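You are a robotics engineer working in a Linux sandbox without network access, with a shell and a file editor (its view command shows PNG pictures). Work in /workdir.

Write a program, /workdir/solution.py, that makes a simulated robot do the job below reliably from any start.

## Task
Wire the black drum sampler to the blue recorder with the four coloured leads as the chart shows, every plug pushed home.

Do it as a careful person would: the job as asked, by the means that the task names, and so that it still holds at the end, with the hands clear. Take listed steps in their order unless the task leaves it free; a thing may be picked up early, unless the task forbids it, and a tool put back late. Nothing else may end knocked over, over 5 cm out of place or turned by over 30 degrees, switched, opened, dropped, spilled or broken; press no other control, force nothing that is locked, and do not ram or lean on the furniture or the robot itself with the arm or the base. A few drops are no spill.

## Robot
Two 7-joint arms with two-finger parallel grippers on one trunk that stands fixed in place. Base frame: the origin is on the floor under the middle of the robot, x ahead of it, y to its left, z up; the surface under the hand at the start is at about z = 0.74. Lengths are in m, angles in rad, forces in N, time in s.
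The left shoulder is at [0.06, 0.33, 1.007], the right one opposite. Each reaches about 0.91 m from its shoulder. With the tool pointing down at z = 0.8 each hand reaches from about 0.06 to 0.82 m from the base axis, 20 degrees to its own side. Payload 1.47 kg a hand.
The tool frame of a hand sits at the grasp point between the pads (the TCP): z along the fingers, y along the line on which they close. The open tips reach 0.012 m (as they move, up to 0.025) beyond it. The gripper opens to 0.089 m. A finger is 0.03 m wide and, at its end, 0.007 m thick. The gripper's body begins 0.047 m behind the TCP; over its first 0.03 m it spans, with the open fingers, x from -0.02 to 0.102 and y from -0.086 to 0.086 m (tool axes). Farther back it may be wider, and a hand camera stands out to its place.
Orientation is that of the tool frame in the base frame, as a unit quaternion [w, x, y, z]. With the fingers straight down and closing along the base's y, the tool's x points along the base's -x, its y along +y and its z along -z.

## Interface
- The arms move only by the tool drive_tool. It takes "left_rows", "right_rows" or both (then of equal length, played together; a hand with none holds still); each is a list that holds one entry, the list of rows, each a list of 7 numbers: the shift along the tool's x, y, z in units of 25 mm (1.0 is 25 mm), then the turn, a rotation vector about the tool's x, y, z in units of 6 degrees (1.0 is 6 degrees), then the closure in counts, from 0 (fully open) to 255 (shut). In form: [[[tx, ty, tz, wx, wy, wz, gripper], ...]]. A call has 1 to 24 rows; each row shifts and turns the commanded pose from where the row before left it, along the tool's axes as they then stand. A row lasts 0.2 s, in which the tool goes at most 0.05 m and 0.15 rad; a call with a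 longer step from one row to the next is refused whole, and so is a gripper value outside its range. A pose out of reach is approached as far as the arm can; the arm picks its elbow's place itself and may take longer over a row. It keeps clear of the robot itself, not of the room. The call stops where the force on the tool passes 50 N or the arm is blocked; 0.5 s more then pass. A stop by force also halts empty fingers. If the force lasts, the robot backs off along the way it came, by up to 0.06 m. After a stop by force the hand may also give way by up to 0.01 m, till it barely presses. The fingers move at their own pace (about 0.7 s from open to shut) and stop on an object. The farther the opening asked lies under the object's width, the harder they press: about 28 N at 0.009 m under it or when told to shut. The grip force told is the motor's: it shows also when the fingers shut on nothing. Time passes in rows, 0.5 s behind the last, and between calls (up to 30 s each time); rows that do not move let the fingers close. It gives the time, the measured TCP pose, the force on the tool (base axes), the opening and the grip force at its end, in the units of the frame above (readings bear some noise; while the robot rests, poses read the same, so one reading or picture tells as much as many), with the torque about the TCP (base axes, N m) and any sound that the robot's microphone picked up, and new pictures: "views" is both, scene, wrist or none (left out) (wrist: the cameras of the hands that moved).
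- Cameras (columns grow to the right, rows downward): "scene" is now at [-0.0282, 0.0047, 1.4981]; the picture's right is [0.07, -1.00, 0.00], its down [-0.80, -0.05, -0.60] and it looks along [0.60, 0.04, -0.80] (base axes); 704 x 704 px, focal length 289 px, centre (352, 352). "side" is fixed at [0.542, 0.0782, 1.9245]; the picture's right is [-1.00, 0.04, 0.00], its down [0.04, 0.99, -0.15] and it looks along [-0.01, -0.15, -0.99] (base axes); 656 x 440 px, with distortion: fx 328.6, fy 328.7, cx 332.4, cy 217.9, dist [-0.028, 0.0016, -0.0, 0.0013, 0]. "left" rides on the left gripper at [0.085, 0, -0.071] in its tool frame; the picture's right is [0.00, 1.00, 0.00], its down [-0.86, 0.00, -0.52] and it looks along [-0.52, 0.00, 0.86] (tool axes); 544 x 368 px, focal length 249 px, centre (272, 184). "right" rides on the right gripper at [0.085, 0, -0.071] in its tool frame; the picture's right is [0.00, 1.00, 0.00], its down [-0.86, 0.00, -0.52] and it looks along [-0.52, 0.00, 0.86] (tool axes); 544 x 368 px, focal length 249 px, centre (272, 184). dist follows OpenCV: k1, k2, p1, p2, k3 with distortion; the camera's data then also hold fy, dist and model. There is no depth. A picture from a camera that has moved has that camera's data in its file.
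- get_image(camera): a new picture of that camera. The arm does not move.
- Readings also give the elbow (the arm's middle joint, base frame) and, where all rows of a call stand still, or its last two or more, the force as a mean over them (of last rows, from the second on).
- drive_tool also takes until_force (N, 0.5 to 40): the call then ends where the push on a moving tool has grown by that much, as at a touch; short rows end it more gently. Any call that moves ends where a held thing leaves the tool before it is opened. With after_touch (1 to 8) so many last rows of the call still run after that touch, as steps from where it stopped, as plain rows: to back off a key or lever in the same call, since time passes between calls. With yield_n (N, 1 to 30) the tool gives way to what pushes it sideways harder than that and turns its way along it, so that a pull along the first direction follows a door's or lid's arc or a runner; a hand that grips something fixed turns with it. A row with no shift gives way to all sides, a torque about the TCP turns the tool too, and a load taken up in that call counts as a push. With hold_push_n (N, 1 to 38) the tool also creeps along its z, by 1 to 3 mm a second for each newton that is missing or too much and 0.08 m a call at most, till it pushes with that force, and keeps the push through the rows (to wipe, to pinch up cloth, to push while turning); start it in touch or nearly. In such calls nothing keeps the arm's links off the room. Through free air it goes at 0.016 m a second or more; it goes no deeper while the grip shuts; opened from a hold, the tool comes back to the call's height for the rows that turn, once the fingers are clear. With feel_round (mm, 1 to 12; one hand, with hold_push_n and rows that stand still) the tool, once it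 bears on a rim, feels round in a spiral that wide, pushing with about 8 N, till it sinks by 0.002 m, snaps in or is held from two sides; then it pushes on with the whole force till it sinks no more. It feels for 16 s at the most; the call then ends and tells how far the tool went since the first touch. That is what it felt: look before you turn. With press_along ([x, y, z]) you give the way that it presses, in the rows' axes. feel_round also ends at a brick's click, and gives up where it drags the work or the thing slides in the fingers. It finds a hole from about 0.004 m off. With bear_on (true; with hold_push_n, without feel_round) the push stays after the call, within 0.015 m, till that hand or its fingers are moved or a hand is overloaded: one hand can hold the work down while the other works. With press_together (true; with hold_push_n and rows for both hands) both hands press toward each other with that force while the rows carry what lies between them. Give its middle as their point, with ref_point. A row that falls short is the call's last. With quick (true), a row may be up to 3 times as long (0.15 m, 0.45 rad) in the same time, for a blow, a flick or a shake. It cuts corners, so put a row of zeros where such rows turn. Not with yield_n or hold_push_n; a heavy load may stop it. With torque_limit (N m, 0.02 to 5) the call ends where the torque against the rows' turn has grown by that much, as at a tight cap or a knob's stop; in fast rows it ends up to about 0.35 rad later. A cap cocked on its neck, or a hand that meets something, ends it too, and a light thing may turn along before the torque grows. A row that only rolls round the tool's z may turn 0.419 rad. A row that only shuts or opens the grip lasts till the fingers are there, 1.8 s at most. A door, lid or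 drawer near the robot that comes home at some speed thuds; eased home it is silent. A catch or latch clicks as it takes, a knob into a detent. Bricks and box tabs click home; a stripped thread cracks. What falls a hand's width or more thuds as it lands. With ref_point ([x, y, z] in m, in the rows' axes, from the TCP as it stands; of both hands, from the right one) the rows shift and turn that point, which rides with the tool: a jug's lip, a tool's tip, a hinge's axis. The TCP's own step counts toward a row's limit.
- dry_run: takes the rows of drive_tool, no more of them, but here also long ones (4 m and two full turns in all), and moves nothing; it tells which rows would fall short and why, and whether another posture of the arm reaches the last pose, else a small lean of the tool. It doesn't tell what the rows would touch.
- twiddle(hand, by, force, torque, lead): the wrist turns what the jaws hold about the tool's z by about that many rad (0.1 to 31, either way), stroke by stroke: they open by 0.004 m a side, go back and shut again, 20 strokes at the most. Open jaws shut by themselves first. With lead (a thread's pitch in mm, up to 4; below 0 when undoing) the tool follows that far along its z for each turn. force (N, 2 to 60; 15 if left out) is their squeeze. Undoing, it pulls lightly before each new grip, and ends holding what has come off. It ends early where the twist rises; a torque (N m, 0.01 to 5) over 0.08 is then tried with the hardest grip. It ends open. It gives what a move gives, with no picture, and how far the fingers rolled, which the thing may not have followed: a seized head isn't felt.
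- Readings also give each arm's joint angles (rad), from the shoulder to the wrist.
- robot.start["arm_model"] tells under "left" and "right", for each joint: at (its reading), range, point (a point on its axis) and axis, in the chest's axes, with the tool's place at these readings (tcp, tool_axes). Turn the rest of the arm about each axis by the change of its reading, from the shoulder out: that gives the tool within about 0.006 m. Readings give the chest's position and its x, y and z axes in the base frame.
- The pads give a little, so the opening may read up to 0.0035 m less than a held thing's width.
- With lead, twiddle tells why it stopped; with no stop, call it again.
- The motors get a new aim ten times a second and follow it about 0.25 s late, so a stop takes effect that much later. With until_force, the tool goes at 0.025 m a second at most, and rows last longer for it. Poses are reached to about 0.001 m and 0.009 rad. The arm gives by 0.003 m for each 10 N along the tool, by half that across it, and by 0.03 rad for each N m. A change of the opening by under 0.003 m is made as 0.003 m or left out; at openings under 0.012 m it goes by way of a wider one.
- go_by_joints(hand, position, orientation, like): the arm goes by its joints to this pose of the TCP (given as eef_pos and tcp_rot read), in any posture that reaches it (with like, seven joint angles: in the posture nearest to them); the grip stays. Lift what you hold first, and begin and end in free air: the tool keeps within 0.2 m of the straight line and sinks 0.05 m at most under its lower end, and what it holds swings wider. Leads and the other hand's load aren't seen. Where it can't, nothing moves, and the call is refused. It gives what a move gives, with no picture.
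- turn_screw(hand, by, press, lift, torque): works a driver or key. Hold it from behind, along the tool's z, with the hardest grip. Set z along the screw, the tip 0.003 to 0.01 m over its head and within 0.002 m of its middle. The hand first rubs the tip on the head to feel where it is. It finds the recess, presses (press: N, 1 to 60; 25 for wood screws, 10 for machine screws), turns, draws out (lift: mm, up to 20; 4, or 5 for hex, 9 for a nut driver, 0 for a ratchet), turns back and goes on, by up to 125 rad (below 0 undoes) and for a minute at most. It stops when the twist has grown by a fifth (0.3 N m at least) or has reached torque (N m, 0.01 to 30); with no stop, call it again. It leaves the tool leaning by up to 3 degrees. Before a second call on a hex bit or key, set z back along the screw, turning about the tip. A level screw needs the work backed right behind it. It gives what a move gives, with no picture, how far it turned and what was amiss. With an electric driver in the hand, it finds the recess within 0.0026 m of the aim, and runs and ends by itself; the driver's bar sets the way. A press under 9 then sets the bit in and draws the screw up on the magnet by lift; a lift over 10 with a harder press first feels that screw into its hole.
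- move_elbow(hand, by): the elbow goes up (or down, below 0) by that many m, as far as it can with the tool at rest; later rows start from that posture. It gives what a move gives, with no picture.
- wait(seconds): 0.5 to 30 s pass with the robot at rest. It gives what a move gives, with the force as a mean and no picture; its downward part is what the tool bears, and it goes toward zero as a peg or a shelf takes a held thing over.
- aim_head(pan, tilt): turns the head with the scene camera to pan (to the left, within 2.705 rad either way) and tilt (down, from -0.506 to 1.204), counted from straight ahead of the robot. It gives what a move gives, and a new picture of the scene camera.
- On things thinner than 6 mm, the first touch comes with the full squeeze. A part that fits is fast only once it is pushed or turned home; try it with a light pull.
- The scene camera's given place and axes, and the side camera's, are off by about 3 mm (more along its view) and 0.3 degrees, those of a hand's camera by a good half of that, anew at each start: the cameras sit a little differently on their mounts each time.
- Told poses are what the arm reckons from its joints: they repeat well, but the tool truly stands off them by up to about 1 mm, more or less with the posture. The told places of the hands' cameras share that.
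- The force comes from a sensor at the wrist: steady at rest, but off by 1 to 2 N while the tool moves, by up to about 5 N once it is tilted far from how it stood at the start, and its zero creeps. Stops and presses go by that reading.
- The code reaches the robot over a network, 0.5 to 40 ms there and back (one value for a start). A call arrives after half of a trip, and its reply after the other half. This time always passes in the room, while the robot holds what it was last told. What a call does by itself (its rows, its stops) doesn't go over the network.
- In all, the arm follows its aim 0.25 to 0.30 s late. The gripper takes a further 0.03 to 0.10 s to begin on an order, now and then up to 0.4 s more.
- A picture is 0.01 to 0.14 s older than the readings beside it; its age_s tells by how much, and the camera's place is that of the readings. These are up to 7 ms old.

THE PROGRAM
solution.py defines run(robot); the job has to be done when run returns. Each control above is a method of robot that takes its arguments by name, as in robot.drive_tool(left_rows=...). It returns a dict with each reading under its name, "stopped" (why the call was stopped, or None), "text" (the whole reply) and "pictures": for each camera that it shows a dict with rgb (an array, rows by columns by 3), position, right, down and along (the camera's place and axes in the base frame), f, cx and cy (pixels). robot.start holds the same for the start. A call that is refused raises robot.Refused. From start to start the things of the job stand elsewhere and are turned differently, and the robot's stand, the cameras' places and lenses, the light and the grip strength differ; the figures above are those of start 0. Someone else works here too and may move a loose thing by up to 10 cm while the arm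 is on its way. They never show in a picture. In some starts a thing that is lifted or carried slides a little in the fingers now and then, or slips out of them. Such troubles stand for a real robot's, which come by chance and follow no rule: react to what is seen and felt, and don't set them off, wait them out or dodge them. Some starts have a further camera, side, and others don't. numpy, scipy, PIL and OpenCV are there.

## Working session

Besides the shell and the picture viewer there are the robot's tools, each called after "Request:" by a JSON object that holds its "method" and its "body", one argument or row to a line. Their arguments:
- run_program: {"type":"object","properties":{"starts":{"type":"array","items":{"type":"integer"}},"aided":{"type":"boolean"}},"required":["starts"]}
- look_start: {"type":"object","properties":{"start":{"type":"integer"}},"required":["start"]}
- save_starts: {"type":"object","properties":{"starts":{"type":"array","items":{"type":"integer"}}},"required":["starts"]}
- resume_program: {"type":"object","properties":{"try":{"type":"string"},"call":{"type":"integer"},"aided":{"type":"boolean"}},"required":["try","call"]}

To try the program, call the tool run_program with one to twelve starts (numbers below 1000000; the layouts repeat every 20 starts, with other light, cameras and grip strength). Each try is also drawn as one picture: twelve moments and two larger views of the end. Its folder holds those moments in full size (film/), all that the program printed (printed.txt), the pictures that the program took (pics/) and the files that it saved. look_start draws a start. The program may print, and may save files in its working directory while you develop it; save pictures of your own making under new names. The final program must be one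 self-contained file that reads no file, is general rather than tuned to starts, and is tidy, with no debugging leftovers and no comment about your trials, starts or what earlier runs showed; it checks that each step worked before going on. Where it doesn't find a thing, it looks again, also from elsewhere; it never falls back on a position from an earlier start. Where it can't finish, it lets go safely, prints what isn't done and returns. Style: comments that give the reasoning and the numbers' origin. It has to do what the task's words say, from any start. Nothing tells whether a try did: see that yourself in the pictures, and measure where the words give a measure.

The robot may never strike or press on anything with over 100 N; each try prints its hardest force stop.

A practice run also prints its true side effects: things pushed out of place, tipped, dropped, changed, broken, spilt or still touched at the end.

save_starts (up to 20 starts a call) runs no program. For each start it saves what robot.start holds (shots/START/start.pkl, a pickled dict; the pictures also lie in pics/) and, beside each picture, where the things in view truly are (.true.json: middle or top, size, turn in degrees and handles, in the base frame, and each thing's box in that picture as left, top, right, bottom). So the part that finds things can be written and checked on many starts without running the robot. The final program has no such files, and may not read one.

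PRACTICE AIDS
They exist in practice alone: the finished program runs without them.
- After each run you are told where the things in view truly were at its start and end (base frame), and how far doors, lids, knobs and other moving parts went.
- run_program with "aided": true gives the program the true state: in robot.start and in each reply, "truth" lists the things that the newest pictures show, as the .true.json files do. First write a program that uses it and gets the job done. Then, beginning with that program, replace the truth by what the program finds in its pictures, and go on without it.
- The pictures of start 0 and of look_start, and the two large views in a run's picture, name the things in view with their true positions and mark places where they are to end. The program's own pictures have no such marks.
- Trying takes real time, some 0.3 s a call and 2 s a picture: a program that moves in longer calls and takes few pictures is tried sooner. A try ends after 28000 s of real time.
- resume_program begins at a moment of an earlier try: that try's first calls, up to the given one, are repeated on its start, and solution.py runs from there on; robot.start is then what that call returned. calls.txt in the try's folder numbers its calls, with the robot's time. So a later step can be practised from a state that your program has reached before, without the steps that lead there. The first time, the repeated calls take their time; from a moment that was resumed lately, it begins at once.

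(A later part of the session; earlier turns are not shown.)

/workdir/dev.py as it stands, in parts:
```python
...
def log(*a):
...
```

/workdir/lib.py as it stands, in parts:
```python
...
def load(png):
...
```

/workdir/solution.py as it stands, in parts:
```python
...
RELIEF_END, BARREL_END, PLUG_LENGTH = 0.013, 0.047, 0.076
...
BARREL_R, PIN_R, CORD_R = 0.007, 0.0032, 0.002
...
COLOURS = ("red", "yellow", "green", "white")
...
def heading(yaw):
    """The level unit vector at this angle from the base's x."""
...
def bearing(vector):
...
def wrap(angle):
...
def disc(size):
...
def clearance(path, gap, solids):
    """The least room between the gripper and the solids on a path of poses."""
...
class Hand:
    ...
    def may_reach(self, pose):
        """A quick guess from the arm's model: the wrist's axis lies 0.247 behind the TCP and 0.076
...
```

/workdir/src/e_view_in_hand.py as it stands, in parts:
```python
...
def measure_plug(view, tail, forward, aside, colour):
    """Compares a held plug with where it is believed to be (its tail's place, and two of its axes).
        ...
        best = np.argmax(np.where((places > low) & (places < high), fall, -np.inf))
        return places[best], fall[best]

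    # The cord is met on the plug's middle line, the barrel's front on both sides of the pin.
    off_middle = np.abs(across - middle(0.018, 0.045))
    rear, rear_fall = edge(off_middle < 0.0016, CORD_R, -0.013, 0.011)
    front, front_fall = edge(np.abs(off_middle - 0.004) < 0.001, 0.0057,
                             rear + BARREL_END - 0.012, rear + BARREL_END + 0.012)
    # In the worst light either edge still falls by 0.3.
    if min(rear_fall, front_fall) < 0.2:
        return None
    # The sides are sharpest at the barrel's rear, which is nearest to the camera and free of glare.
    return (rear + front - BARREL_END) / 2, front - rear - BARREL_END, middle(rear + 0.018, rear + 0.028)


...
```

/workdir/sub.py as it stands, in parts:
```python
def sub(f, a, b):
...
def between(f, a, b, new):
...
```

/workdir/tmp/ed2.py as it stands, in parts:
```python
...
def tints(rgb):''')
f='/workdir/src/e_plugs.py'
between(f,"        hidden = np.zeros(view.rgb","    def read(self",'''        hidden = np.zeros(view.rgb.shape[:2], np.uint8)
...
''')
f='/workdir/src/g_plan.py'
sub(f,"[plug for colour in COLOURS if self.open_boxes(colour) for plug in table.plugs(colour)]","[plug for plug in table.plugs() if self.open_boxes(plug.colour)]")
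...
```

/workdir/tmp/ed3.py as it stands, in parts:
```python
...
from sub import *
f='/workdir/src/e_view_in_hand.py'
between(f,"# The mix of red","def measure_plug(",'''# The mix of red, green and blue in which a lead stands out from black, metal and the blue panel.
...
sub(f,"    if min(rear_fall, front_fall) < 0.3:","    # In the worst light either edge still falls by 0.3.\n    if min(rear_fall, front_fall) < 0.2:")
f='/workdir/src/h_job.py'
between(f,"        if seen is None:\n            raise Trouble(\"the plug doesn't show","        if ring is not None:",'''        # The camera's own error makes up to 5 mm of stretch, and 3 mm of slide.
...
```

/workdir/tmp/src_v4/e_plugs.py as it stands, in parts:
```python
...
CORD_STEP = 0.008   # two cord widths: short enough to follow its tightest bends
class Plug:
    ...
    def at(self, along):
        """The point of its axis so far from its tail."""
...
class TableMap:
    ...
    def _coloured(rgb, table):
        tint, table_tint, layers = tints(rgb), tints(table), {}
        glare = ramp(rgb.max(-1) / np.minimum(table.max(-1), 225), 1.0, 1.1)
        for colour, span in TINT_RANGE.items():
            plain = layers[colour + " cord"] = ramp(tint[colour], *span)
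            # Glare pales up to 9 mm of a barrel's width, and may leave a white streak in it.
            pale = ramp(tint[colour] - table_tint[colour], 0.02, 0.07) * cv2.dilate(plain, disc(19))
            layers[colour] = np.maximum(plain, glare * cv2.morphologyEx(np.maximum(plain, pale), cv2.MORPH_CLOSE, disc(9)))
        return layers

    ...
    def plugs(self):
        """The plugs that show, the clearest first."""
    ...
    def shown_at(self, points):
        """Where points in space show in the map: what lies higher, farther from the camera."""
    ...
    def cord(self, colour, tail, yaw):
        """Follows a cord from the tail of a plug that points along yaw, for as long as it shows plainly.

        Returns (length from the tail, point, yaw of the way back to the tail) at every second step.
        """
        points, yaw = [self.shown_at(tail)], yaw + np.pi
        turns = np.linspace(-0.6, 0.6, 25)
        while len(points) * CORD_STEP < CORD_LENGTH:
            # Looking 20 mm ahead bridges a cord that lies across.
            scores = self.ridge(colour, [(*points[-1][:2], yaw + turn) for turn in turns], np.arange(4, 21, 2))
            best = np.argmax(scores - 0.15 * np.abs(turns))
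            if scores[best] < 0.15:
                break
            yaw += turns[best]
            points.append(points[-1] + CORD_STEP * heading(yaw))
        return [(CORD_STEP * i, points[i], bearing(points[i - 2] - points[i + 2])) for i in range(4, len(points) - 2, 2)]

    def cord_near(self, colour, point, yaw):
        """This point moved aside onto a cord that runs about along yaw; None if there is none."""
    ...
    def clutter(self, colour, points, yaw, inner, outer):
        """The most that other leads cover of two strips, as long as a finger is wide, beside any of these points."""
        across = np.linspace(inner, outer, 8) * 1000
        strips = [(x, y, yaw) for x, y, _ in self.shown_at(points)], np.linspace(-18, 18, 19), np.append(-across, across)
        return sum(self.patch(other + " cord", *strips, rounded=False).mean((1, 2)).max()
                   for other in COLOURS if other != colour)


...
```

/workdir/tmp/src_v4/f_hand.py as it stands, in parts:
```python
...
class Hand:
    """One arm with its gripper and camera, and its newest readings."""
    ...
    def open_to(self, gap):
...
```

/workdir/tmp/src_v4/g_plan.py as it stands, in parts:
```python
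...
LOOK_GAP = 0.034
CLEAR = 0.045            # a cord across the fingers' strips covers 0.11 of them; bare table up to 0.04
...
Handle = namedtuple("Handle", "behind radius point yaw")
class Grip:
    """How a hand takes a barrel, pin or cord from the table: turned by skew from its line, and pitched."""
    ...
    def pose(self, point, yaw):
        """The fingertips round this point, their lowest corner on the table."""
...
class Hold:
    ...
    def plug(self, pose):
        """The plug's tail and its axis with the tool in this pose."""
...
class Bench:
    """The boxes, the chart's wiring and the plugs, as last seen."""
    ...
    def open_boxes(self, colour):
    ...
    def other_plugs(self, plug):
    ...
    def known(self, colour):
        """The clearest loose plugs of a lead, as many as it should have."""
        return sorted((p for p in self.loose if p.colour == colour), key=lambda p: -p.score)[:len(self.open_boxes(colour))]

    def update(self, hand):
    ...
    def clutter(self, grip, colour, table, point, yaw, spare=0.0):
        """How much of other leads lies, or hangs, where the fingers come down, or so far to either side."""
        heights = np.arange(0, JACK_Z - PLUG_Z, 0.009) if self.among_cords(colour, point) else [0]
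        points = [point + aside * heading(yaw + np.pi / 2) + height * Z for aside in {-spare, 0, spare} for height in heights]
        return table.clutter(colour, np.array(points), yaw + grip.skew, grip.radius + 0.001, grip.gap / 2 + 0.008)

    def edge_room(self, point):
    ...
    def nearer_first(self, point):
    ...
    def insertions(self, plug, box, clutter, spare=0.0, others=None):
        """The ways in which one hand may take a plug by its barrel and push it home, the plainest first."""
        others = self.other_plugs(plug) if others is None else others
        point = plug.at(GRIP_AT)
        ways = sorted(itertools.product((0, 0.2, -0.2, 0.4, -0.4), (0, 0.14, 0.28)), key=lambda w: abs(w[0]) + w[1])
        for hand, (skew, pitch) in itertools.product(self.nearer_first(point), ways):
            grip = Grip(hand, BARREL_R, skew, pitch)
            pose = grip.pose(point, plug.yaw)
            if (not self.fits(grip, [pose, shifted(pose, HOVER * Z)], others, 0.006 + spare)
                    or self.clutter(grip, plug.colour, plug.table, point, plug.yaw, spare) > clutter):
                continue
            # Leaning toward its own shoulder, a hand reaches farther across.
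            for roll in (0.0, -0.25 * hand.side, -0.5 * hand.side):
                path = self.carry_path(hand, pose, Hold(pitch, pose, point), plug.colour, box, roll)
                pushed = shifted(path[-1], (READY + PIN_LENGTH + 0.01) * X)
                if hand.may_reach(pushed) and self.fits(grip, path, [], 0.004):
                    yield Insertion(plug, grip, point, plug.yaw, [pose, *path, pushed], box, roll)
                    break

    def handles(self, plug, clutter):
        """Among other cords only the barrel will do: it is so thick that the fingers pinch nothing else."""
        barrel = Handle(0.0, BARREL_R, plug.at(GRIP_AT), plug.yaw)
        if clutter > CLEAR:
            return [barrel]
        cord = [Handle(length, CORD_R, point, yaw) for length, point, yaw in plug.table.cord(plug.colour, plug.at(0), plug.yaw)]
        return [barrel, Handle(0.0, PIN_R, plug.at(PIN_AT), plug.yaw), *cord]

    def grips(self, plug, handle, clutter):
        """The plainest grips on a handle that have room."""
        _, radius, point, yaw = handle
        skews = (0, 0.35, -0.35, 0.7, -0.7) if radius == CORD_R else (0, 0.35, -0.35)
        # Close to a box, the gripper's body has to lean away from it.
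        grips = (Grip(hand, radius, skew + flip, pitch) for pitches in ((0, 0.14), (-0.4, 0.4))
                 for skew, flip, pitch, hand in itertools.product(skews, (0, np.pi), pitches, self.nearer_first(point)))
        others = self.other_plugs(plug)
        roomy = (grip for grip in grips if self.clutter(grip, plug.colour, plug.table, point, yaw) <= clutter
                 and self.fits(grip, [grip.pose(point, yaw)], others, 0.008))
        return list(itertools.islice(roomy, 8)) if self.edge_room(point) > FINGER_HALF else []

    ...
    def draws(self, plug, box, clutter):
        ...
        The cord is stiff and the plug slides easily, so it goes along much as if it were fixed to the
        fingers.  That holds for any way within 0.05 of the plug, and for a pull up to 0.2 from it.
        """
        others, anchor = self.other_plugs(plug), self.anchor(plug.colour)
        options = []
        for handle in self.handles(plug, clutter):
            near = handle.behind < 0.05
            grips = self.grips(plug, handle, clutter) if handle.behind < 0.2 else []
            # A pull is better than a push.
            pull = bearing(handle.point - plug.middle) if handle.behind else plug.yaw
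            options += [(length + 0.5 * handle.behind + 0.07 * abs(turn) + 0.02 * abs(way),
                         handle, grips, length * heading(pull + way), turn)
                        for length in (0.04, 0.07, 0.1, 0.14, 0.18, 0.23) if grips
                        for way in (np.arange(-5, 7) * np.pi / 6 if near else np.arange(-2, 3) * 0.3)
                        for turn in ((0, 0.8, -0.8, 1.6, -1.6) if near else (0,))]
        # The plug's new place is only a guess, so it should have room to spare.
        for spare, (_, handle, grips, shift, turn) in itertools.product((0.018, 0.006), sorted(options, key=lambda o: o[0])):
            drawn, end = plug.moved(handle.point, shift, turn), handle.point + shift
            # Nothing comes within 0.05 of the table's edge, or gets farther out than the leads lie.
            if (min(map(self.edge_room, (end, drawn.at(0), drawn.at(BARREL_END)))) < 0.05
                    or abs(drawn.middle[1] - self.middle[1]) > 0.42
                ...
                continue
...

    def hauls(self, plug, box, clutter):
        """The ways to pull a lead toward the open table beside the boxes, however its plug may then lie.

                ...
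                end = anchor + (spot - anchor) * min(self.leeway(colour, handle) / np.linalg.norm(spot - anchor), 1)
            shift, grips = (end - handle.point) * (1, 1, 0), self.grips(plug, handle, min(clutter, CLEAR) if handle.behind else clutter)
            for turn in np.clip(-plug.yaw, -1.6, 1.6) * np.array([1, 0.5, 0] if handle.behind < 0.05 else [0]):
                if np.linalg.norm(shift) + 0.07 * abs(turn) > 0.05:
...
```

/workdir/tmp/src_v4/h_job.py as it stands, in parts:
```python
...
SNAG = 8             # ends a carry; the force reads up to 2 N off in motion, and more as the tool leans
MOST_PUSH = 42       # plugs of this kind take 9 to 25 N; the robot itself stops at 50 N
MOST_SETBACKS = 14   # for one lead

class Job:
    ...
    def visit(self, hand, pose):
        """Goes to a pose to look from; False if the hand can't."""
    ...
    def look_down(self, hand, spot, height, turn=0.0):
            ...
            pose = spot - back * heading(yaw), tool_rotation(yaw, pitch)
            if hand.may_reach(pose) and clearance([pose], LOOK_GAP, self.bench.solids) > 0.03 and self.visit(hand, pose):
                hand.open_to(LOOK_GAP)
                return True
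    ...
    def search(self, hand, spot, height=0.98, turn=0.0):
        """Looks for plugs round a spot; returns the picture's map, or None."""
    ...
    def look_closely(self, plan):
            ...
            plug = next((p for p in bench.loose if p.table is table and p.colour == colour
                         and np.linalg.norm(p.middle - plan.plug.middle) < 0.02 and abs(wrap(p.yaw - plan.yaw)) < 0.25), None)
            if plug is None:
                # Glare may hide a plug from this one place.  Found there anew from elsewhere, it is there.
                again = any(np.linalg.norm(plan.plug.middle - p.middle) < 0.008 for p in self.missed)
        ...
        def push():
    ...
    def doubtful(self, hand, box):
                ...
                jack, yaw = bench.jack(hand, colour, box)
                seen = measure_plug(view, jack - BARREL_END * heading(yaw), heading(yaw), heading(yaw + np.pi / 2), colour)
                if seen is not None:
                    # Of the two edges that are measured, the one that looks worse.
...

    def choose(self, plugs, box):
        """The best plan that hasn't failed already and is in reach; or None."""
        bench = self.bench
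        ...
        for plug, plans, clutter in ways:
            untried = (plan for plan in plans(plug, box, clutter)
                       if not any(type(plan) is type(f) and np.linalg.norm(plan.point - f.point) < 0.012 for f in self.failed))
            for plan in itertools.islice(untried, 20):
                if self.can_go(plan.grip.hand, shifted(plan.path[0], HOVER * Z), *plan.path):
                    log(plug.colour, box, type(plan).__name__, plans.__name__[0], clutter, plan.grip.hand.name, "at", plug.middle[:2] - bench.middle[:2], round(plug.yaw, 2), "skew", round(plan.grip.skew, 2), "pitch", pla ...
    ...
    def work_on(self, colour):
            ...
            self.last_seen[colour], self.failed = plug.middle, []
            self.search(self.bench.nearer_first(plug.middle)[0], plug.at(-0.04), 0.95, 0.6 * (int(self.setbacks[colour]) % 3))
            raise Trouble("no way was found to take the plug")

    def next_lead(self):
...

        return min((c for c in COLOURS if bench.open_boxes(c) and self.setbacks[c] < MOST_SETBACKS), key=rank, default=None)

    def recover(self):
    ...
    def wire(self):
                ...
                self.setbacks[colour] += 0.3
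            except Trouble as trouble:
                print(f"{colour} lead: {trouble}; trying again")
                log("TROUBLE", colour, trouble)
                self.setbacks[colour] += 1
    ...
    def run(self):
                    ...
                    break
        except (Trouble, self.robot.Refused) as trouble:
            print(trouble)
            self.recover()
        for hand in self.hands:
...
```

```bash
cd /workdir && python3 - <<'E'
from sub import *
g='src/g_plan.py'
between(g,'        # Close to a box, the gripper\'s body has to lean away from it.\n','        others = self.other_plugs(plug)\n        roomy','''        # Close to a box, the gripper's body has to lean away from it.  The fingers then reach the table
        # with one corner only, which would miss the short pin.
        leans = [(0, 0.14)] if radius == PIN_R else [(0, 0.14), (-0.4, 0.4)]
        hands = self.nearer_first(point)
        grips = (Grip(hand, radius, skew + flip, pitch) for pitches in leans
                 for skew, flip, pitch, hand in itertools.product(skews, (0, np.pi), pitches, hands))
''')
sub(g,'''            # A pull is better than a push.
            pull = bearing(handle.point - plug.middle) if handle.behind else plug.yaw
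            options += [(length + 0.5 * handle.behind + 0.07 * abs(turn) + 0.02 * abs(way),
                         handle, grips, length * heading(pull + way), turn)
                        for length in (0.04, 0.07, 0.1, 0.14, 0.18, 0.23) if grips
''','''            if not grips:
                continue
            # The costs count as lengths of way.  A pull is better than a push, an upright hand than a leaning one.
            cost = 0.5 * handle.behind + (0.06 if abs(grips[0].pitch) > 0.2 else 0)
            pull = bearing(handle.point - plug.middle) if handle.behind else plug.yaw
            options += [(cost + length + 0.07 * abs(turn) + 0.02 * abs(way),
                         handle, grips, length * heading(pull + way), turn)
                        for length in (0.04, 0.07, 0.1, 0.14, 0.18, 0.23)
''')
sub(g,'''        # The plug's new place is only a guess, so it should have room to spare.
        for spare, (_, handle, grips, shift, turn) in itertools.product((0.018, 0.006), sorted(options, key=lambda o: o[0])):
''','''        options.sort(key=lambda option: option[0])
        # The plug's new place is only a guess, so it should have room to spare.
        for spare, (_, handle, grips, shift, turn) in itertools.product((0.018, 0.006), options):
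''')
sub(g,'''        return sorted((p for p in self.loose if p.colour == colour), key=lambda p: -p.score)[:len(self.open_boxes(colour))]
''','''        plugs = sorted((p for p in self.loose if p.colour == colour), key=lambda p: -p.score)
        return plugs[:len(self.open_boxes(colour))]
''')
sub(g,'''        points = [point + aside * heading(yaw + np.pi / 2) + height * Z for aside in {-spare, 0, spare} for height in heights]
''','''        points = [point + aside * heading(yaw + np.pi / 2) + height * Z
                  for aside in {-spare, 0, spare} for height in heights]
''')
sub(g,'''        cord = [Handle(length, CORD_R, point, yaw) for length, point, yaw in plug.table.cord(plug.colour, plug.at(0), plug.yaw)]
''','''        cord = [Handle(length, CORD_R, point, yaw)
                for length, point, yaw in plug.table.cord(plug.colour, plug.at(0), plug.yaw)]
''')
sub(g,'''            shift, grips = (end - handle.point) * (1, 1, 0), self.grips(plug, handle, min(clutter, CLEAR) if handle.behind else clutter)
''','''            shift = (end - handle.point) * (1, 1, 0)
            grips = self.grips(plug, handle, min(clutter, CLEAR) if handle.behind else clutter)
''')
sub(g,'def hauls(self, plug, box, clutter):','def hauls(self, plug, _box, clutter):')
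e='src/e_plugs.py'
sub(e,'''            layers[colour] = np.maximum(plain, glare * cv2.morphologyEx(np.maximum(plain, pale), cv2.MORPH_CLOSE, disc(9)))
''','''            filled = cv2.morphologyEx(np.maximum(plain, pale), cv2.MORPH_CLOSE, disc(9))
            layers[colour] = np.maximum(plain, glare * filled)
''')
sub(e,'''        return [(CORD_STEP * i, points[i], bearing(points[i - 2] - points[i + 2])) for i in range(4, len(points) - 2, 2)]
''','''        return [(CORD_STEP * i, points[i], bearing(points[i - 2] - points[i + 2]))
                for i in range(4, len(points) - 2, 2)]
''')
sub(e,'''        strips = [(x, y, yaw) for x, y, _ in self.shown_at(points)], np.linspace(-18, 18, 19), np.append(-across, across)
''','''        poses = [(x, y, yaw) for x, y, _ in self.shown_at(points)]
        strips = poses, np.linspace(-18, 18, 19), np.append(-across, across)
''')
h='src/h_job.py'
sub(h,'''            if hand.may_reach(pose) and clearance([pose], LOOK_GAP, self.bench.solids) > 0.03 and self.visit(hand, pose):
''','''            roomy = clearance([pose], LOOK_GAP, self.bench.solids) > 0.03
            if roomy and hand.may_reach(pose) and self.visit(hand, pose):
''')
sub(h,'''                         and np.linalg.norm(p.middle - plan.plug.middle) < 0.02 and abs(wrap(p.yaw - plan.yaw)) < 0.25), None)
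''','''                         and np.linalg.norm(p.middle - plan.plug.middle) < 0.02
                         and abs(wrap(p.yaw - plan.yaw)) < 0.25), None)
''')
sub(h,'''                seen = measure_plug(view, jack - BARREL_END * heading(yaw), heading(yaw), heading(yaw + np.pi / 2), colour)
''','''                way = heading(yaw)
                seen = measure_plug(view, jack - BARREL_END * way, way, np.cross(Z, way), colour)
''')
sub(h,'''            untried = (plan for plan in plans(plug, box, clutter)
                       if not any(type(plan) is type(f) and np.linalg.norm(plan.point - f.point) < 0.012 for f in self.failed))
            for plan in itertools.islice(untried, 20):
''','''            for plan in itertools.islice(filter(self.untried, plans(plug, box, clutter)), 20):
''')
sub(h,'''    def choose(self, plugs, box):
''','''    def untried(self, plan):
        return not any(type(plan) is type(other) and np.linalg.norm(plan.point - other.point) < 0.012
                       for other in self.failed)

    def choose(self, plugs, box):
''')
sub(h,'''            self.search(self.bench.nearer_first(plug.middle)[0], plug.at(-0.04), 0.95, 0.6 * (int(self.setbacks[colour]) % 3))
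''','''            turn = 0.6 * (int(self.setbacks[colour]) % 3)
            self.search(self.bench.nearer_first(plug.middle)[0], plug.at(-0.04), 0.95, turn)
''')
sub(h,'''        return min((c for c in COLOURS if bench.open_boxes(c) and self.setbacks[c] < MOST_SETBACKS), key=rank, default=None)
''','''        unfinished = [c for c in COLOURS if bench.open_boxes(c) and self.setbacks[c] < MOST_SETBACKS]
        return min(unfinished, key=rank, default=None)
''')
sub(h,'''            except Trouble as trouble:
                print(f"{colour} lead: {trouble}; trying again")
''','''            except (Trouble, self.robot.Refused) as trouble:
                print(f"{colour} lead: {trouble}; trying again")
''')
sub(h,'''MOST_PUSH = 42       # plugs of this kind take 9 to 25 N; the robot itself stops at 50 N
''','''MOST_PUSH = 42       # one more step then reaches the 45 N that a push fit may need; the robot stops at 50 N
''')
sub('src/e_view_in_hand.py','''    # In the worst light either edge still falls by 0.3.
''','''    # Even under glare, a true edge takes a quarter or more off the paint (0.3 in its logarithm).
''')
E
./build.sh final; awk 'length>120{print FILENAME": "FNR": "length": "$0}' solution.py; wc solution.py; cat exp.sh; cat t_plan.py | head -40
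```

```text
 1602 10563 82602 solution.py
#!/bin/bash
# exp.sh file: solution = src + dev hooks + experiment's run()
cd /workdir; cat src/*.py dev.py $1 > solution.py; python3 -c "import ast;ast.parse(open('/workdir/solution.py').read())"
import pickle, glob, sys, time
exec(''.join(open(f).read() for f in sorted(glob.glob('src/[a-g]_*.py'))))
np.set_printoptions(precision=2,suppress=True)
L=pickle.load(open('sv/layouts.pkl','rb'))
class R: start=pickle.load(open('shots/0/start.pkl','rb'))
R.start['stopped']=None
for s in range(20):
    d=pickle.load(open(f'sv/{s}.pkl','rb')); pan={k:Panel(*v) for k,v in L[s]['panels'].items()}
    H=[Hand(R,'left'),Hand(R,'right')]; B=Bench(H); B.panels={h:pan for h in H}; B.middle=(pan['sampler'].middle+pan['recorder'].middle)/2
    B.solids=[box_solid(p) for p in pan.values()]+[chart_solid(L[s]['chart']+[-0.02,-0.035,0.023],0)]
    B.wiring={c:dict(sampler=a,recorder=b) for c,(a,b) in zip(COLOURS,[(0,2),(1,0),(2,3),(3,1)])}
    for k in ('left_far','left_near','right_far','right_near'):
        h=H[k[0]=='r']; h.pose=d[k]['pose']; h.look=lambda:View(d[k]['pic']); B.update(h)
    out=[]; t0=time.time()
    for c in COLOURS:
        ps=B.known(c); side=np.sign(ps[0].middle[1]-B.middle[1]); ps.sort(key=lambda p:side*p.middle[1])
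        for p,box in zip(ps,BOXES[::int(side)]):
            i=next(B.insertions(p,box,CLEAR),None)
            if i: out.append('%s%s'%(c[0],'' if (i.grip.skew,i.grip.pitch,i.roll)==(0,0,0) else '(%g,%g,%g)'%(i.grip.skew,i.grip.pitch,i.roll))); continue
            q=next(B.draws(p,box,CLEAR),None)
            out.append('%s[%s %s]'%(c[0].upper(),'c' if any(B.insertions(p,box,1)) else '', q and 'd%.0f %s sk%.1f t%.1f'%(np.linalg.norm(q.point-p.at(0))*100,((q.end-p.middle)[:2]*100).round().astype(int),q.grip.skew,bearing(q.path[0][1][:,1])-bearing(q.path[2][1][:,1]))))
    print(s,'%.1fs'%(time.time()-t0),' '.join(out))
```

```bash
cd /workdir && cat > tmp/e_drop.py <<'E'

# experiment: the plug is let fall in two of the carries, to try the recovery
_carry = Bench.carry_path; _move = Hand.move; _put_in = Job.put_in
_D = {"n": 0, "on": False, "k": 0}
def _pi(self, plan):
    if "rng" not in _D:
        _D["rng"] = np.random.default_rng(int(abs(self.robot.start["left_eef_pos"][0]) * 1e6) + int(self.robot.start["pictures"]["scene"]["f"] * 1000))
        _D["which"] = [int(_D["rng"].integers(1, 5)), int(_D["rng"].integers(6, 10))]
    _D["k"] = 0; _D["at"] = int(_D["rng"].choice([1, 2, 3, 3, 4, 5])); _D["on"] = True
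    try: _put_in(self, plan)
    finally: _D["on"] = False
def _mv(self, *path, **kw):
    carrying = _D["on"] and kw.get("until_force") == SNAG
    if carrying:
        _D["k"] += 1
        if _D["k"] == 1: _D["n"] += 1
    _move(self, *path, **kw)
    if carrying and _D["n"] in _D["which"] and _D["k"] == _D["at"]:
        log("FORCED DROP", _D["n"], _D["k"], self.pose[0])
        self.open_to(0.02); self.open_to(0.0); log("  gap after", self.gap)
Job.put_in = _pi; Hand.move = _mv
E
./exp.sh tmp/e_drop.py; python3 -c "
import pickle; d=pickle.load(open('shots/0/start.pkl','rb')); print(d['pictures']['scene'].keys())"
```

```text
dict_keys(['position', 'right', 'down', 'along', 'f', 'cx', 'cy', 'age_s', 'rgb'])
```

Request:
{"method": "run_program", "body": {
  "starts": [1,5,6,9,11,14,16,17],
  "aided": true
}}

```text
start 1: the program ran to its end; ended at 1064 s after 655 calls; force stops 1, the hardest at 51 N; side effects: none; picture: runs/026_start1/film.png
truly, at the start (base frame, m): red lead middle [0.562, 0.445, 0.743]; red plug middle [0.709, 0.438, 0.747], turned -104.0 degrees; red plug middle [0.696, 0.384, 0.747], turned -104.0 degrees; yellow lead middle [0.586, -0.217, 0.743]; yellow plug middle [0.732, -0.234, 0.747], turned -107.0 degrees; yellow plug middle [0.716, -0.287, 0.747], turned -107.0 degrees; green lead middle [0.515, 0.208, 0.743]; green plug middle [0.645, 0.277, 0.747], turned -73.0 degrees; green plug middle [0.662, 0.223, 0.747], turned -73.0 degrees; white lead middle [0.67, -0.337, 0.743]; white plug middle [0.812, -0.376, 0.747], turned -116.0 degrees; white plug middle [0.787, -0.426, 0.747], turned -116.0 degrees
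truly, at the end (base frame, m): red lead middle [0.539, 0.017, 0.783]; red plug middle [0.633, -0.125, 0.785], turned -90.0 degrees; red plug middle [0.633, 0.165, 0.785], turned -89.0 degrees; yellow lead middle [0.545, 0.086, 0.772]; yellow plug middle [0.633, 0.125, 0.785], turned -90.0 degrees; yellow plug middle [0.633, -0.045, 0.785], turned -90.0 degrees; green lead middle [0.557, -0.047, 0.769]; green plug middle [0.633, 0.085, 0.785], turned -90.0 degrees; green plug middle [0.632, -0.165, 0.785], turned -86.0 degrees; white lead middle [0.524, -0.05, 0.796]; white plug middle [0.633, -0.085, 0.785], turned -90.0 degrees; white plug middle [0.633, 0.045, 0.785], turned -90.0 degrees; black pickup middle [0.516, -0.66, 0.755], turned -90.0 degrees; gold pickup middle [0.516, -0.75, 0.755], turned -90.0 degrees; pickup ring middle [0.626, -0.66, 0.744], turned -90.0 degrees; pickup ring middle [0.626, -0.75, 0.744], turned -90.0 degrees
green lead: the plug has slipped; trying again
yellow lead: the fingers did not get down to the table; trying again
white lead: the plug has come out of its jack; trying again
white lead: no way was found to take the plug; trying again
white lead: no way was found to take the plug; trying again
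white lead: the fingers did not get down to the table; trying again

start 5: the program ran to its end; ended at 1492 s after 822 calls; force stops 0; side effects: none; picture: runs/026_start5/film.png
truly, at the start (base frame, m): red lead middle [0.535, 0.355, 0.743]; red plug middle [0.666, 0.422, 0.747], turned -74.0 degrees; red plug middle [0.682, 0.368, 0.747], turned -74.0 degrees; yellow lead middle [0.465, -0.303, 0.744]; yellow plug middle [0.604, -0.242, 0.747], turned -76.0 degrees; yellow plug middle [0.607, -0.299, 0.747], turned -75.0 degrees; green lead middle [0.361, 0.278, 0.743]; green plug middle [0.502, 0.319, 0.747], turned -81.0 degrees; green plug middle [0.508, 0.261, 0.747], turned -86.0 degrees; white lead middle [0.396, -0.378, 0.743]; white plug middle [0.534, -0.36, 0.747], turned -97.0 degrees; white plug middle [0.546, -0.412, 0.747], turned -95.0 degrees
truly, at the end (base frame, m): red lead middle [0.446, 0.013, 0.778]; red plug middle [0.533, 0.165, 0.785], turned -90.0 degrees; red plug middle [0.533, -0.125, 0.785], turned -90.0 degrees; yellow lead middle [0.435, -0.019, 0.77]; yellow plug middle [0.533, 0.125, 0.785], turned -89.0 degrees; yellow plug middle [0.533, -0.045, 0.785], turned -90.0 degrees; green lead middle [0.455, -0.043, 0.783]; green plug middle [0.533, -0.165, 0.785], turned -90.0 degrees; green plug middle [0.533, 0.085, 0.785], turned -90.0 degrees; white lead middle [0.433, -0.208, 0.761]; white plug middle [0.381, -0.119, 0.747], turned -32.0 degrees; white plug middle [0.533, -0.085, 0.785], turned -90.0 degrees; black pickup middle [0.416, -0.66, 0.755], turned -90.0 degrees; pickup ring middle [0.526, -0.66, 0.744], turned -90.0 degrees; gold pickup middle [0.416, -0.75, 0.755], turned -90.0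 degrees; pickup ring middle [0.526, -0.75, 0.744], turned -90.0 degrees
truly, parts that move: second window handle turns from 0 (shut) to 90 (open) degrees: 0 at the start, 0 to 0 on the way, 0 at the end
yellow lead: the plug has slipped; trying again
yellow lead: no way was found to take the plug; trying again
yellow lead: the plug has come out of its jack; trying again
yellow lead: the plug has slipped; trying again
white lead: the fingers did not get down to the table; trying again
white lead: the fingers did not get down to the table; trying again
white lead: the right hand did not get where it should: stopped in row 5 (right hand): the force on the tool changed by as much as was asked; the commanded pose now lies on the row's line, as far along as the tool got; trying again
white lead: the fingers did not get down to the table; trying again
Not done: the white lead is not in the sampler.

start 6: the program ran to its end; ended at 907 s after 539 calls; force stops 0; side effects: none; picture: runs/026_start6/film.png
truly, at the start (base frame, m): red lead middle [0.406, 0.223, 0.743]; red plug middle [0.534, 0.296, 0.747], turned -71.0 degrees; red plug middle [0.552, 0.244, 0.747], turned -71.0 degrees; yellow lead middle [0.469, -0.363, 0.743]; yellow plug middle [0.616, -0.356, 0.747], turned -98.0 degrees; yellow plug middle [0.608, -0.411, 0.747], turned -98.0 degrees; green lead middle [0.381, 0.127, 0.743]; green plug middle [0.513, 0.192, 0.747], turned -74.0 degrees; green plug middle [0.528, 0.139, 0.747], turned -75.0 degrees; white lead middle [0.386, -0.576, 0.743]; white plug middle [0.506, -0.491, 0.747], turned -65.0 degrees; white plug middle [0.53, -0.542, 0.747], turned -65.0 degrees; wiring chart middle [0.728, 0.025, 0.873], turned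 -90.0 degrees
truly, at the end (base frame, m): red lead middle [0.385, -0.076, 0.77]; red plug middle [0.483, -0.225, 0.785], turned -91.0 degrees; red plug middle [0.483, 0.065, 0.785], turned -90.0 degrees; yellow lead middle [0.349, -0.082, 0.769]; yellow plug middle [0.483, -0.145, 0.785], turned -90.0 degrees; yellow plug middle [0.437, 0.02, 0.754], turned -153.0 degrees; green lead middle [0.426, -0.151, 0.768]; green plug middle [0.483, -0.015, 0.785], turned -90.0 degrees; green plug middle [0.483, -0.265, 0.785], turned -90.0 degrees; white lead middle [0.358, -0.109, 0.769]; white plug middle [0.483, -0.185, 0.785], turned -90.0 degrees; white plug middle [0.483, -0.055, 0.785], turned -90.0 degrees; black pickup middle [0.366, -0.76, 0.755], turned -90.0 degrees; pickup ring middle [0.476, -0.76, 0.744], turned -90.0 degrees; gold pickup middle [0.366, -0.85, 0.755], turned -90.0 degrees; tailpiece middle [0.596, -0.79, 0.746], turned -90.0 degrees
truly, parts that move: second window handle turns from 0 (shut) to 90 (open) degrees: 0 at the start, 0 to 0 on the way, 0 at the end
yellow lead: the fingers did not get down to the table; trying again
red lead: the plug has slipped; trying again
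yellow lead: the plug has come out of its jack; trying again
yellow lead: no way was found to take the plug; trying again
yellow lead: no way was found to take the plug; trying again
yellow lead: no way was found to take the plug; trying again
yellow lead: no way was found to take the plug; trying again
yellow lead: no way was found to take the plug; trying again
yellow lead: no way was found to take the plug; trying again
yellow lead: no way was found to take the plug; trying again
yellow lead: no way was found to take the plug; trying again
yellow lead: no way was found to take the plug; trying again
Not done: the yellow lead is not in the sampler.

start 9: the program ran to its end; ended at 1278 s after 837 calls; force stops 0; side effects: none; picture: runs/026_start9/film.png
truly, at the start (base frame, m): red lead middle [0.58, 0.457, 0.743]; red plug middle [0.722, 0.496, 0.747], turned -85.0 degrees; red plug middle [0.727, 0.44, 0.747], turned -85.0 degrees; yellow lead middle [0.379, -0.12, 0.742]; yellow plug middle [0.52, -0.081, 0.747], turned -85.0 degrees; yellow plug middle [0.525, -0.136, 0.747], turned -85.0 degrees; green lead middle [0.449, 0.375, 0.743]; green plug middle [0.591, 0.338, 0.747], turned -115.0 degrees; green plug middle [0.568, 0.288, 0.747], turned -115.0 degrees; white lead middle [0.453, -0.396, 0.743]; white plug middle [0.586, -0.333, 0.747], turned -75.0 degrees; white plug middle [0.6, -0.387, 0.747], turned -75.0 degrees; wiring chart middle [0.823, 0.193, 0.873], turned -91.0 degrees
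truly, at the end (base frame, m): red lead middle [0.462, 0.086, 0.766]; red plug middle [0.542, -0.073, 0.747], turned -10.0 degrees; red plug middle [0.583, 0.215, 0.785], turned -89.0 degrees; yellow lead middle [0.469, 0.088, 0.762]; yellow plug middle [0.583, 0.005, 0.785], turned -90.0 degrees; yellow plug middle [0.583, 0.175, 0.785], turned -90.0 degrees; green lead middle [0.48, 0.009, 0.765]; green plug middle [0.583, -0.115, 0.785], turned -90.0 degrees; green plug middle [0.583, 0.135, 0.785], turned -89.0 degrees; white lead middle [0.457, 0.034, 0.763]; white plug middle [0.583, -0.035, 0.785], turned -90.0 degrees; white plug middle [0.583, 0.095, 0.785], turned -90.0 degrees; black pickup middle [0.466, -0.61, 0.755], turned -90.0 degrees; gold pickup middle [0.466, -0.7, 0.755], turned -90.0 degrees; pickup ring middle [0.576, -0.61, 0.744], turned -90.0 degrees; pickup ring middle [0.576, -0.7, 0.744], turned -90.0 degrees
yellow lead: the plug has come out of its jack; trying again
red lead: the plug has come out of its jack; trying again
red lead: no way was found to take the plug; trying again
red lead: no way was found to take the plug; trying again
red lead: no way was found to take the plug; trying again
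red lead: no way was found to take the plug; trying again
red lead: no way was found to take the plug; trying again
red lead: no way was found to take the plug; trying again
red lead: no way was found to take the plug; trying again
red lead: the fingers shut on nothing; trying again
red lead: no way was found to take the plug; trying again
red lead: no way was found to take the plug; trying again
red lead: no way was found to take the plug; trying again
Not done: the red lead is not in the recorder.

start 11: the program ran to its end; ended at 700 s after 422 calls; force stops 0; side effects: none; picture: runs/026_start11/film.png
truly, at the start (base frame, m): red lead middle [0.513, 0.471, 0.743]; red plug middle [0.658, 0.494, 0.747], turned -92.0 degrees; red plug middle [0.656, 0.438, 0.747], turned -92.0 degrees; yellow lead middle [0.495, -0.269, 0.743]; yellow plug middle [0.625, -0.201, 0.747], turned -73.0 degrees; yellow plug middle [0.641, -0.254, 0.747], turned -73.0 degrees; green lead middle [0.308, 0.365, 0.743]; green plug middle [0.451, 0.33, 0.747], turned -114.0 degrees; green plug middle [0.428, 0.279, 0.747], turned -114.0 degrees; white lead middle [0.482, -0.386, 0.743]; white plug middle [0.615, -0.324, 0.747], turned -76.0 degrees; white plug middle [0.629, -0.379, 0.747], turned -76.0 degrees; wiring chart middle [0.722, 0.175, 0.873], turned -90.0 degrees
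truly, at the end (base frame, m): red lead middle [0.39, 0.062, 0.777]; red plug middle [0.483, 0.215, 0.785], turned -90.0 degrees; red plug middle [0.483, -0.075, 0.785], turned -90.0 degrees; yellow lead middle [0.368, 0.069, 0.763]; yellow plug middle [0.483, 0.005, 0.785], turned -90.0 degrees; yellow plug middle [0.483, 0.175, 0.785], turned -90.0 degrees; green lead middle [0.383, 0.008, 0.762]; green plug middle [0.482, -0.115, 0.785], turned -91.0 degrees; green plug middle [0.483, 0.135, 0.785], turned -89.0 degrees; white lead middle [0.36, 0.023, 0.761]; white plug middle [0.483, -0.035, 0.785], turned -90.0 degrees; white plug middle [0.483, 0.095, 0.785], turned -90.0 degrees; black pickup middle [0.366, -0.61, 0.755], turned -90.0 degrees; pickup ring middle [0.476, -0.61, 0.744], turned -90.0 degrees; gold pickup middle [0.366, -0.7, 0.755], turned -90.0 degrees; pickup ring middle [0.476, -0.7, 0.744], turned -90.0 degrees
truly, parts that move: second window handle turns from 0 (shut) to 90 (open) degrees: 0 at the start, 0 to 0 on the way, 0 at the end
yellow lead: the plug has slipped; trying again
red lead: the plug has slipped; trying again

start 14: the program ran to its end; ended at 806 s after 474 calls; force stops 0; side effects: none; picture: runs/026_start14/film.png
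truly, at the start (base frame, m): red lead middle [0.518, 0.545, 0.743]; red plug middle [0.665, 0.555, 0.747], turned -97.0 degrees; red plug middle [0.658, 0.5, 0.747], turned -97.0 degrees; yellow lead middle [0.387, -0.122, 0.743]; yellow plug middle [0.533, -0.109, 0.747], turned -96.0 degrees; yellow plug middle [0.528, -0.164, 0.747], turned -96.0 degrees; green lead middle [0.366, 0.285, 0.743]; green plug middle [0.482, 0.376, 0.747], turned -63.0 degrees; green plug middle [0.508, 0.326, 0.747], turned -63.0 degrees; white lead middle [0.456, -0.285, 0.743]; white plug middle [0.6, -0.255, 0.747], turned -89.0 degrees; white plug middle [0.601, -0.311, 0.747], turned -89.0 degrees; wiring chart middle [0.774, 0.206, 0.873], turned -89.0 degrees
truly, at the end (base frame, m): red lead middle [0.426, 0.12, 0.775]; red plug middle [0.533, -0.025, 0.785], turned -90.0 degrees; red plug middle [0.533, 0.265, 0.785], turned -90.0 degrees; yellow lead middle [0.482, 0.158, 0.762]; yellow plug middle [0.533, 0.225, 0.785], turned -90.0 degrees; yellow plug middle [0.533, 0.055, 0.785], turned -90.0 degrees; green lead middle [0.436, 0.058, 0.765]; green plug middle [0.533, -0.065, 0.785], turned -90.0 degrees; green plug middle [0.533, 0.185, 0.785], turned -90.0 degrees; white lead middle [0.406, 0.077, 0.766]; white plug middle [0.533, 0.015, 0.785], turned -90.0 degrees; white plug middle [0.533, 0.145, 0.785], turned -90.0 degrees; black pickup middle [0.416, -0.56, 0.755], turned -90.0 degrees; gold pickup middle [0.416, -0.65, 0.755], turned -90.0 degrees; pickup ring middle [0.526, -0.56, 0.744], turned -90.0 degrees; pickup ring middle [0.526, -0.65, 0.744], turned -90.0 degrees
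truly, parts that move: second window handle turns from 0 (shut) to 90 (open) degrees: 0 at the start, 0 to 0 on the way, 0 at the end
green lead: the plug has slipped; trying again
white lead: the plug has slipped; trying again

start 16: the program ran to its end; ended at 646 s after 402 calls; force stops 0; side effects: none; picture: runs/026_start16/film.png
truly, at the start (base frame, m): red lead middle [0.424, 0.391, 0.743]; red plug middle [0.561, 0.445, 0.747], turned -80.0 degrees; red plug middle [0.571, 0.39, 0.747], turned -80.0 degrees; yellow lead middle [0.438, -0.202, 0.743]; yellow plug middle [0.58, -0.241, 0.747], turned -116.0 degrees; yellow plug middle [0.555, -0.291, 0.747], turned -116.0 degrees; green lead middle [0.497, 0.269, 0.743]; green plug middle [0.643, 0.279, 0.747], turned -97.0 degrees; green plug middle [0.637, 0.223, 0.747], turned -97.0 degrees; white lead middle [0.476, -0.357, 0.743]; white plug middle [0.619, -0.39, 0.747], turned -114.0 degrees; white plug middle [0.597, -0.441, 0.747], turned -114.0 degrees; wiring chart middle [0.828, 0.125, 0.873], turned -90.0 degrees
truly, at the end (base frame, m): red lead middle [0.475, 0.022, 0.774]; red plug middle [0.583, -0.125, 0.785], turned -90.0 degrees; red plug middle [0.583, 0.165, 0.785], turned -90.0 degrees; yellow lead middle [0.468, 0.041, 0.759]; yellow plug middle [0.583, -0.045, 0.785], turned -90.0 degrees; yellow plug middle [0.583, 0.125, 0.785], turned -90.0 degrees; green lead middle [0.511, -0.05, 0.771]; green plug middle [0.582, 0.085, 0.785], turned -90.0 degrees; green plug middle [0.583, -0.165, 0.785], turned -90.0 degrees; white lead middle [0.452, -0.009, 0.775]; white plug middle [0.583, -0.085, 0.785], turned -90.0 degrees; white plug middle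 [0.583, 0.045, 0.785], turned -90.0 degrees; black pickup middle [0.466, -0.66, 0.755], turned -90.0 degrees; gold pickup middle [0.466, -0.75, 0.755], turned -90.0 degrees; pickup ring middle [0.576, -0.66, 0.744], turned -90.0 degrees; pickup ring middle [0.576, -0.75, 0.744], turned -90.0 degrees
yellow lead: the plug has slipped; trying again
white lead: the plug has slipped; trying again

start 17: the program ran to its end; ended at 665 s after 405 calls; force stops 0; side effects: none; picture: runs/026_start17/film.png
truly, at the start (base frame, m): red lead middle [0.439, 0.316, 0.743]; red plug middle [0.585, 0.336, 0.747], turned -93.0 degrees; red plug middle [0.582, 0.281, 0.747], turned -93.0 degrees; yellow lead middle [0.375, -0.315, 0.743]; yellow plug middle [0.514, -0.362, 0.747], turned -119.0 degrees; yellow plug middle [0.487, -0.411, 0.747], turned -119.0 degrees; green lead middle [0.341, 0.189, 0.742]; green plug middle [0.482, 0.147, 0.747], turned -117.0 degrees; green plug middle [0.457, 0.098, 0.747], turned -117.0 degrees; white lead middle [0.501, -0.448, 0.743]; white plug middle [0.651, -0.439, 0.747], turned -117.0 degrees; white plug middle [0.626, -0.488, 0.747], turned -117.0 degrees; wiring chart middle [0.775, 0.037, 0.873], turned -92.0 degrees
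truly, at the end (base frame, m): red lead middle [0.434, -0.074, 0.772]; red plug middle [0.533, -0.225, 0.785], turned -90.0 degrees; red plug middle [0.533, 0.065, 0.785], turned -90.0 degrees; yellow lead middle [0.414, -0.061, 0.763]; yellow plug middle [0.533, -0.145, 0.785], turned -90.0 degrees; yellow plug middle [0.533, 0.025, 0.785], turned -90.0 degrees; green lead middle [0.432, -0.142, 0.764]; green plug middle [0.533, -0.265, 0.785], turned -91.0 degrees; green plug middle [0.533, -0.015, 0.785], turned -89.0 degrees; white lead middle [0.405, -0.119, 0.772]; white plug middle [0.533, -0.185, 0.785], turned -90.0 degrees; white plug middle [0.533, -0.055, 0.785], turned -90.0 degrees; black pickup middle [0.416, -0.76, 0.755], turned -90.0 degrees; pickup ring middle [0.526, -0.76, 0.744], turned -90.0 degrees; gold pickup middle [0.416, -0.85, 0.755], turned -90.0 degrees; pickup ring middle [0.526, -0.85, 0.744], turned -90.0 degrees
truly, parts that move: second window handle turns from 0 (shut) to 90 (open) degrees: 0 at the start, 0 to 0 on the way, 0 at the end
yellow lead: the plug has slipped; trying again
red lead: the plug has slipped; trying again
```

```bash
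cd /workdir; for s in 6 9; do echo "=== $s"; grep -vE "push [0-9-]|seen-true|clutter" runs/026_start$s/log.txt | grep -A22 "FORCED" | cut -c1-170; done
```

```text
=== 6
 315.2 #210 FORCED DROP 4 1 [0.455 0.269 0.837]
 316.1 #211    > drive_tool heard: thud
 317.1 #212   gap after 0.0
 317.1 #212 TROUBLE red the plug has slipped
 328.6 #221 red recorder Insertion i 0.045 left at [-0.023  0.369] 0.59 skew 0 pitch 0 along 0.024 0.0
 338.9 #227   felt table at 0.3 True
 340.6 #229   gap 0.0141
 375.2 #238    ready true [0.444, -0.223, 0.785] true-model [-0.4  0.2 -0.1] yaw 0.0 tilt 90 gap 0.0137
 375.2 #238   aim [-1.  -0.8  1.6] [-0. -0. -2.]
 375.2 #238   correction -1.7
 389.5 #251    > drive_tool heard: snap
 390.8 #252   pushed True 29.3
 394.7 #255    > drive_tool left hand out of reach, approached as far as the arm can: row 5 (row 5: the arm is stretched; short by 0.035 m and 0.0 rad)
 398.5 #257 white recorder Insertion i 0.045 right at [ 0.006 -0.393] 0.4 skew -0.4 pitch 0 along 0.024 0.0
 412.2 #267   felt table at 0.2 True
 414.1 #269   gap 0.0141
 437.8 #275    ready true [0.444, -0.184, 0.785] true-model [ 1.  -0.6  0.2] yaw 0.0 tilt 90 gap 0.0137
 437.8 #275   aim [-2.1 -1.4  0.3] [-0.   0.  -3.2]
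 437.8 #275   correction -0.2
 451.6 #287    > drive_tool heard: snap
 452.8 #288   pushed True 28.7
 462.0 #297 white sampler Insertion i 0.045 right at [-0.027 -0.392] -0.82 skew 0 pitch 0 along 0.024 0.0
 471.7 #303   felt table at 1.1 True
--
 639.6 #390 FORCED DROP 9 4 [0.428 0.026 0.82 ]
 641.5 #392   gap after 0.0141
 645.0 #397    ready true [0.444, 0.025, 0.782] true-model [ 1.5 -1.3 -3.2] yaw -15.0 tilt 106 gap 0.0141
 645.0 #397   aim [-7.4  2.2  0.3] [ 0.   0.5 -2.5]
 645.0 #397   correction 0.0
 654.6 #405   FEEL ROUND -2.9
 662.3 #406    > STOP stopped in row 4 (right hand): it sank and bears again, or is held from two sides; the commanded pose is now the measured one
 688.7 #432   pushed False 30.4
 698.0 #440   PRESS HOME yellow sampler 0.008 gap 0.0
 698.0 #440 TROUBLE yellow the plug has come out of its jack
 718.0 #451 TROUBLE yellow no way was found to take the plug
 722.8 #454 yellow sampler Draw h 0.045 right at [-0.057  0.111] 1.39 skew 0.7 pitch 0 along -0.077 
 730.7 #457   moved
 741.5 #462 TROUBLE yellow no way was found to take the plug
 757.3 #470 yellow sampler Draw h 0.045 right at [-0.054  0.113] 1.36 skew 0 pitch 0 along -0.100 
 761.9 #472   moved
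 772.2 #477 TROUBLE yellow no way was found to take the plug
 783.5 #482 TROUBLE yellow no way was found to take the plug
 795.3 #487 TROUBLE yellow no way was found to take the plug
 810.9 #495 yellow sampler Draw h 0.045 right at [-0.054  0.112] 1.36 skew 0 pitch 0 along -0.100 
 814.9 #497   moved
 826.6 #502 TROUBLE yellow no way was found to take the plug
 838.7 #507 TROUBLE yellow no way was found to take the plug
=== 9
 127.4 #86 FORCED DROP 2 3 [0.464 0.169 0.835]
 129.7 #88   gap after 0.014
 136.7 #94    ready true [0.547, 0.174, 0.783] true-model [-1.   0.5 -1.1] yaw -10.0 tilt 109 gap 0.014
 136.7 #94   aim [-5.5  2.9  0.1] None
 146.3 #102   FEEL ROUND -2.9
 186.6 #125   pushed False 29.5
 194.5 #131   PRESS HOME yellow sampler 0.008 gap 0.0
 194.5 #131 TROUBLE yellow the plug has come out of its jack
 208.8 #139 yellow sampler Insertion i 0.045 left at [-0.061  0.077] 0.11 skew 0 pitch 0 along 0.024 0.0
 221.0 #148   felt table at 0.7 True
 222.8 #150   gap 0.014
 238.3 #159    ready true [0.541, 0.173, 0.784] true-model [-0.2 -0.3 -0.9] yaw 0.0 tilt 90 gap 0.014
 238.3 #159   aim [ 0.3  1.4 -1.7] [ 0. -1.  2.]
 238.3 #159   correction 1.3
 254.6 #174    > drive_tool heard: snap
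 255.9 #175   pushed True 32.4
 262.3 #180 green sampler Insertion i 0.045 left at [-0.029  0.243] -0.4 skew 0 pitch 0 along 0.024 0.0
 277.1 #190   felt table at 0.7 True
 278.9 #192   gap 0.014
 297.4 #201    ready true [0.54, 0.134, 0.784] true-model [-0.6 -0.  -0.3] yaw 0.0 tilt 90 gap 0.014
 297.4 #201   aim [-0.6  1.7 -1.6] [ 0.  -0.7  2. ]
 297.4 #201   correction 0.6
 314.4 #217    > drive_tool heard: snap
--
 635.8 #385 FORCED DROP 9 5 [ 0.527 -0.077  0.803]
 638.0 #387   gap after 0.014
 638.0 #388    ready true [0.541, -0.077, 0.78] true-model [-0.6 -0.4 -5.3] yaw 63.0 tilt 108 gap 0.014
 638.0 #388   aim [-6.5  4.9 -1.5] None
 647.2 #395   FEEL ROUND 3.7
 651.3 #396    > STOP stopped in row 4 (left hand): it sank and bears again, or is held from two sides; the commanded pose is now the measured one
 676.0 #419   pushed False 32.2
 684.8 #426   PRESS HOME red recorder 0.008 gap 0.0
 684.8 #426 TROUBLE red the plug has come out of its jack
 745.7 #475 TROUBLE red no way was found to take the plug
 800.3 #520 TROUBLE red no way was found to take the plug
 855.8 #565 TROUBLE red no way was found to take the plug
 861.5 #568 red recorder Draw h 0.045 left at [-0.016 -0.124] -1.01 skew 0 pitch 0 along -0.204 
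 875.6 #577   felt table at 0.7 True
 877.4 #579   draw gap 0.0032
 880.5 #580   drawn True 0.0032 expect [0.042 0.083]
 903.9 #591 TROUBLE red no way was found to take the plug
 918.4 #599 red recorder Draw h 0.045 left at [-0.017 -0.123] -1.06 skew 0 pitch 0 along -0.206 
 931.8 #608   felt table at 0.5 True
 933.5 #610   draw gap 0.0029
 936.2 #611   drawn True 0.0029 expect [0.043 0.08 ]
 960.6 #622 TROUBLE red no way was found to take the plug
 976.6 #630 red recorder Draw h 0.045 left at [-0.017 -0.123] -1.08 skew 0 pitch 0 along -0.206 
```

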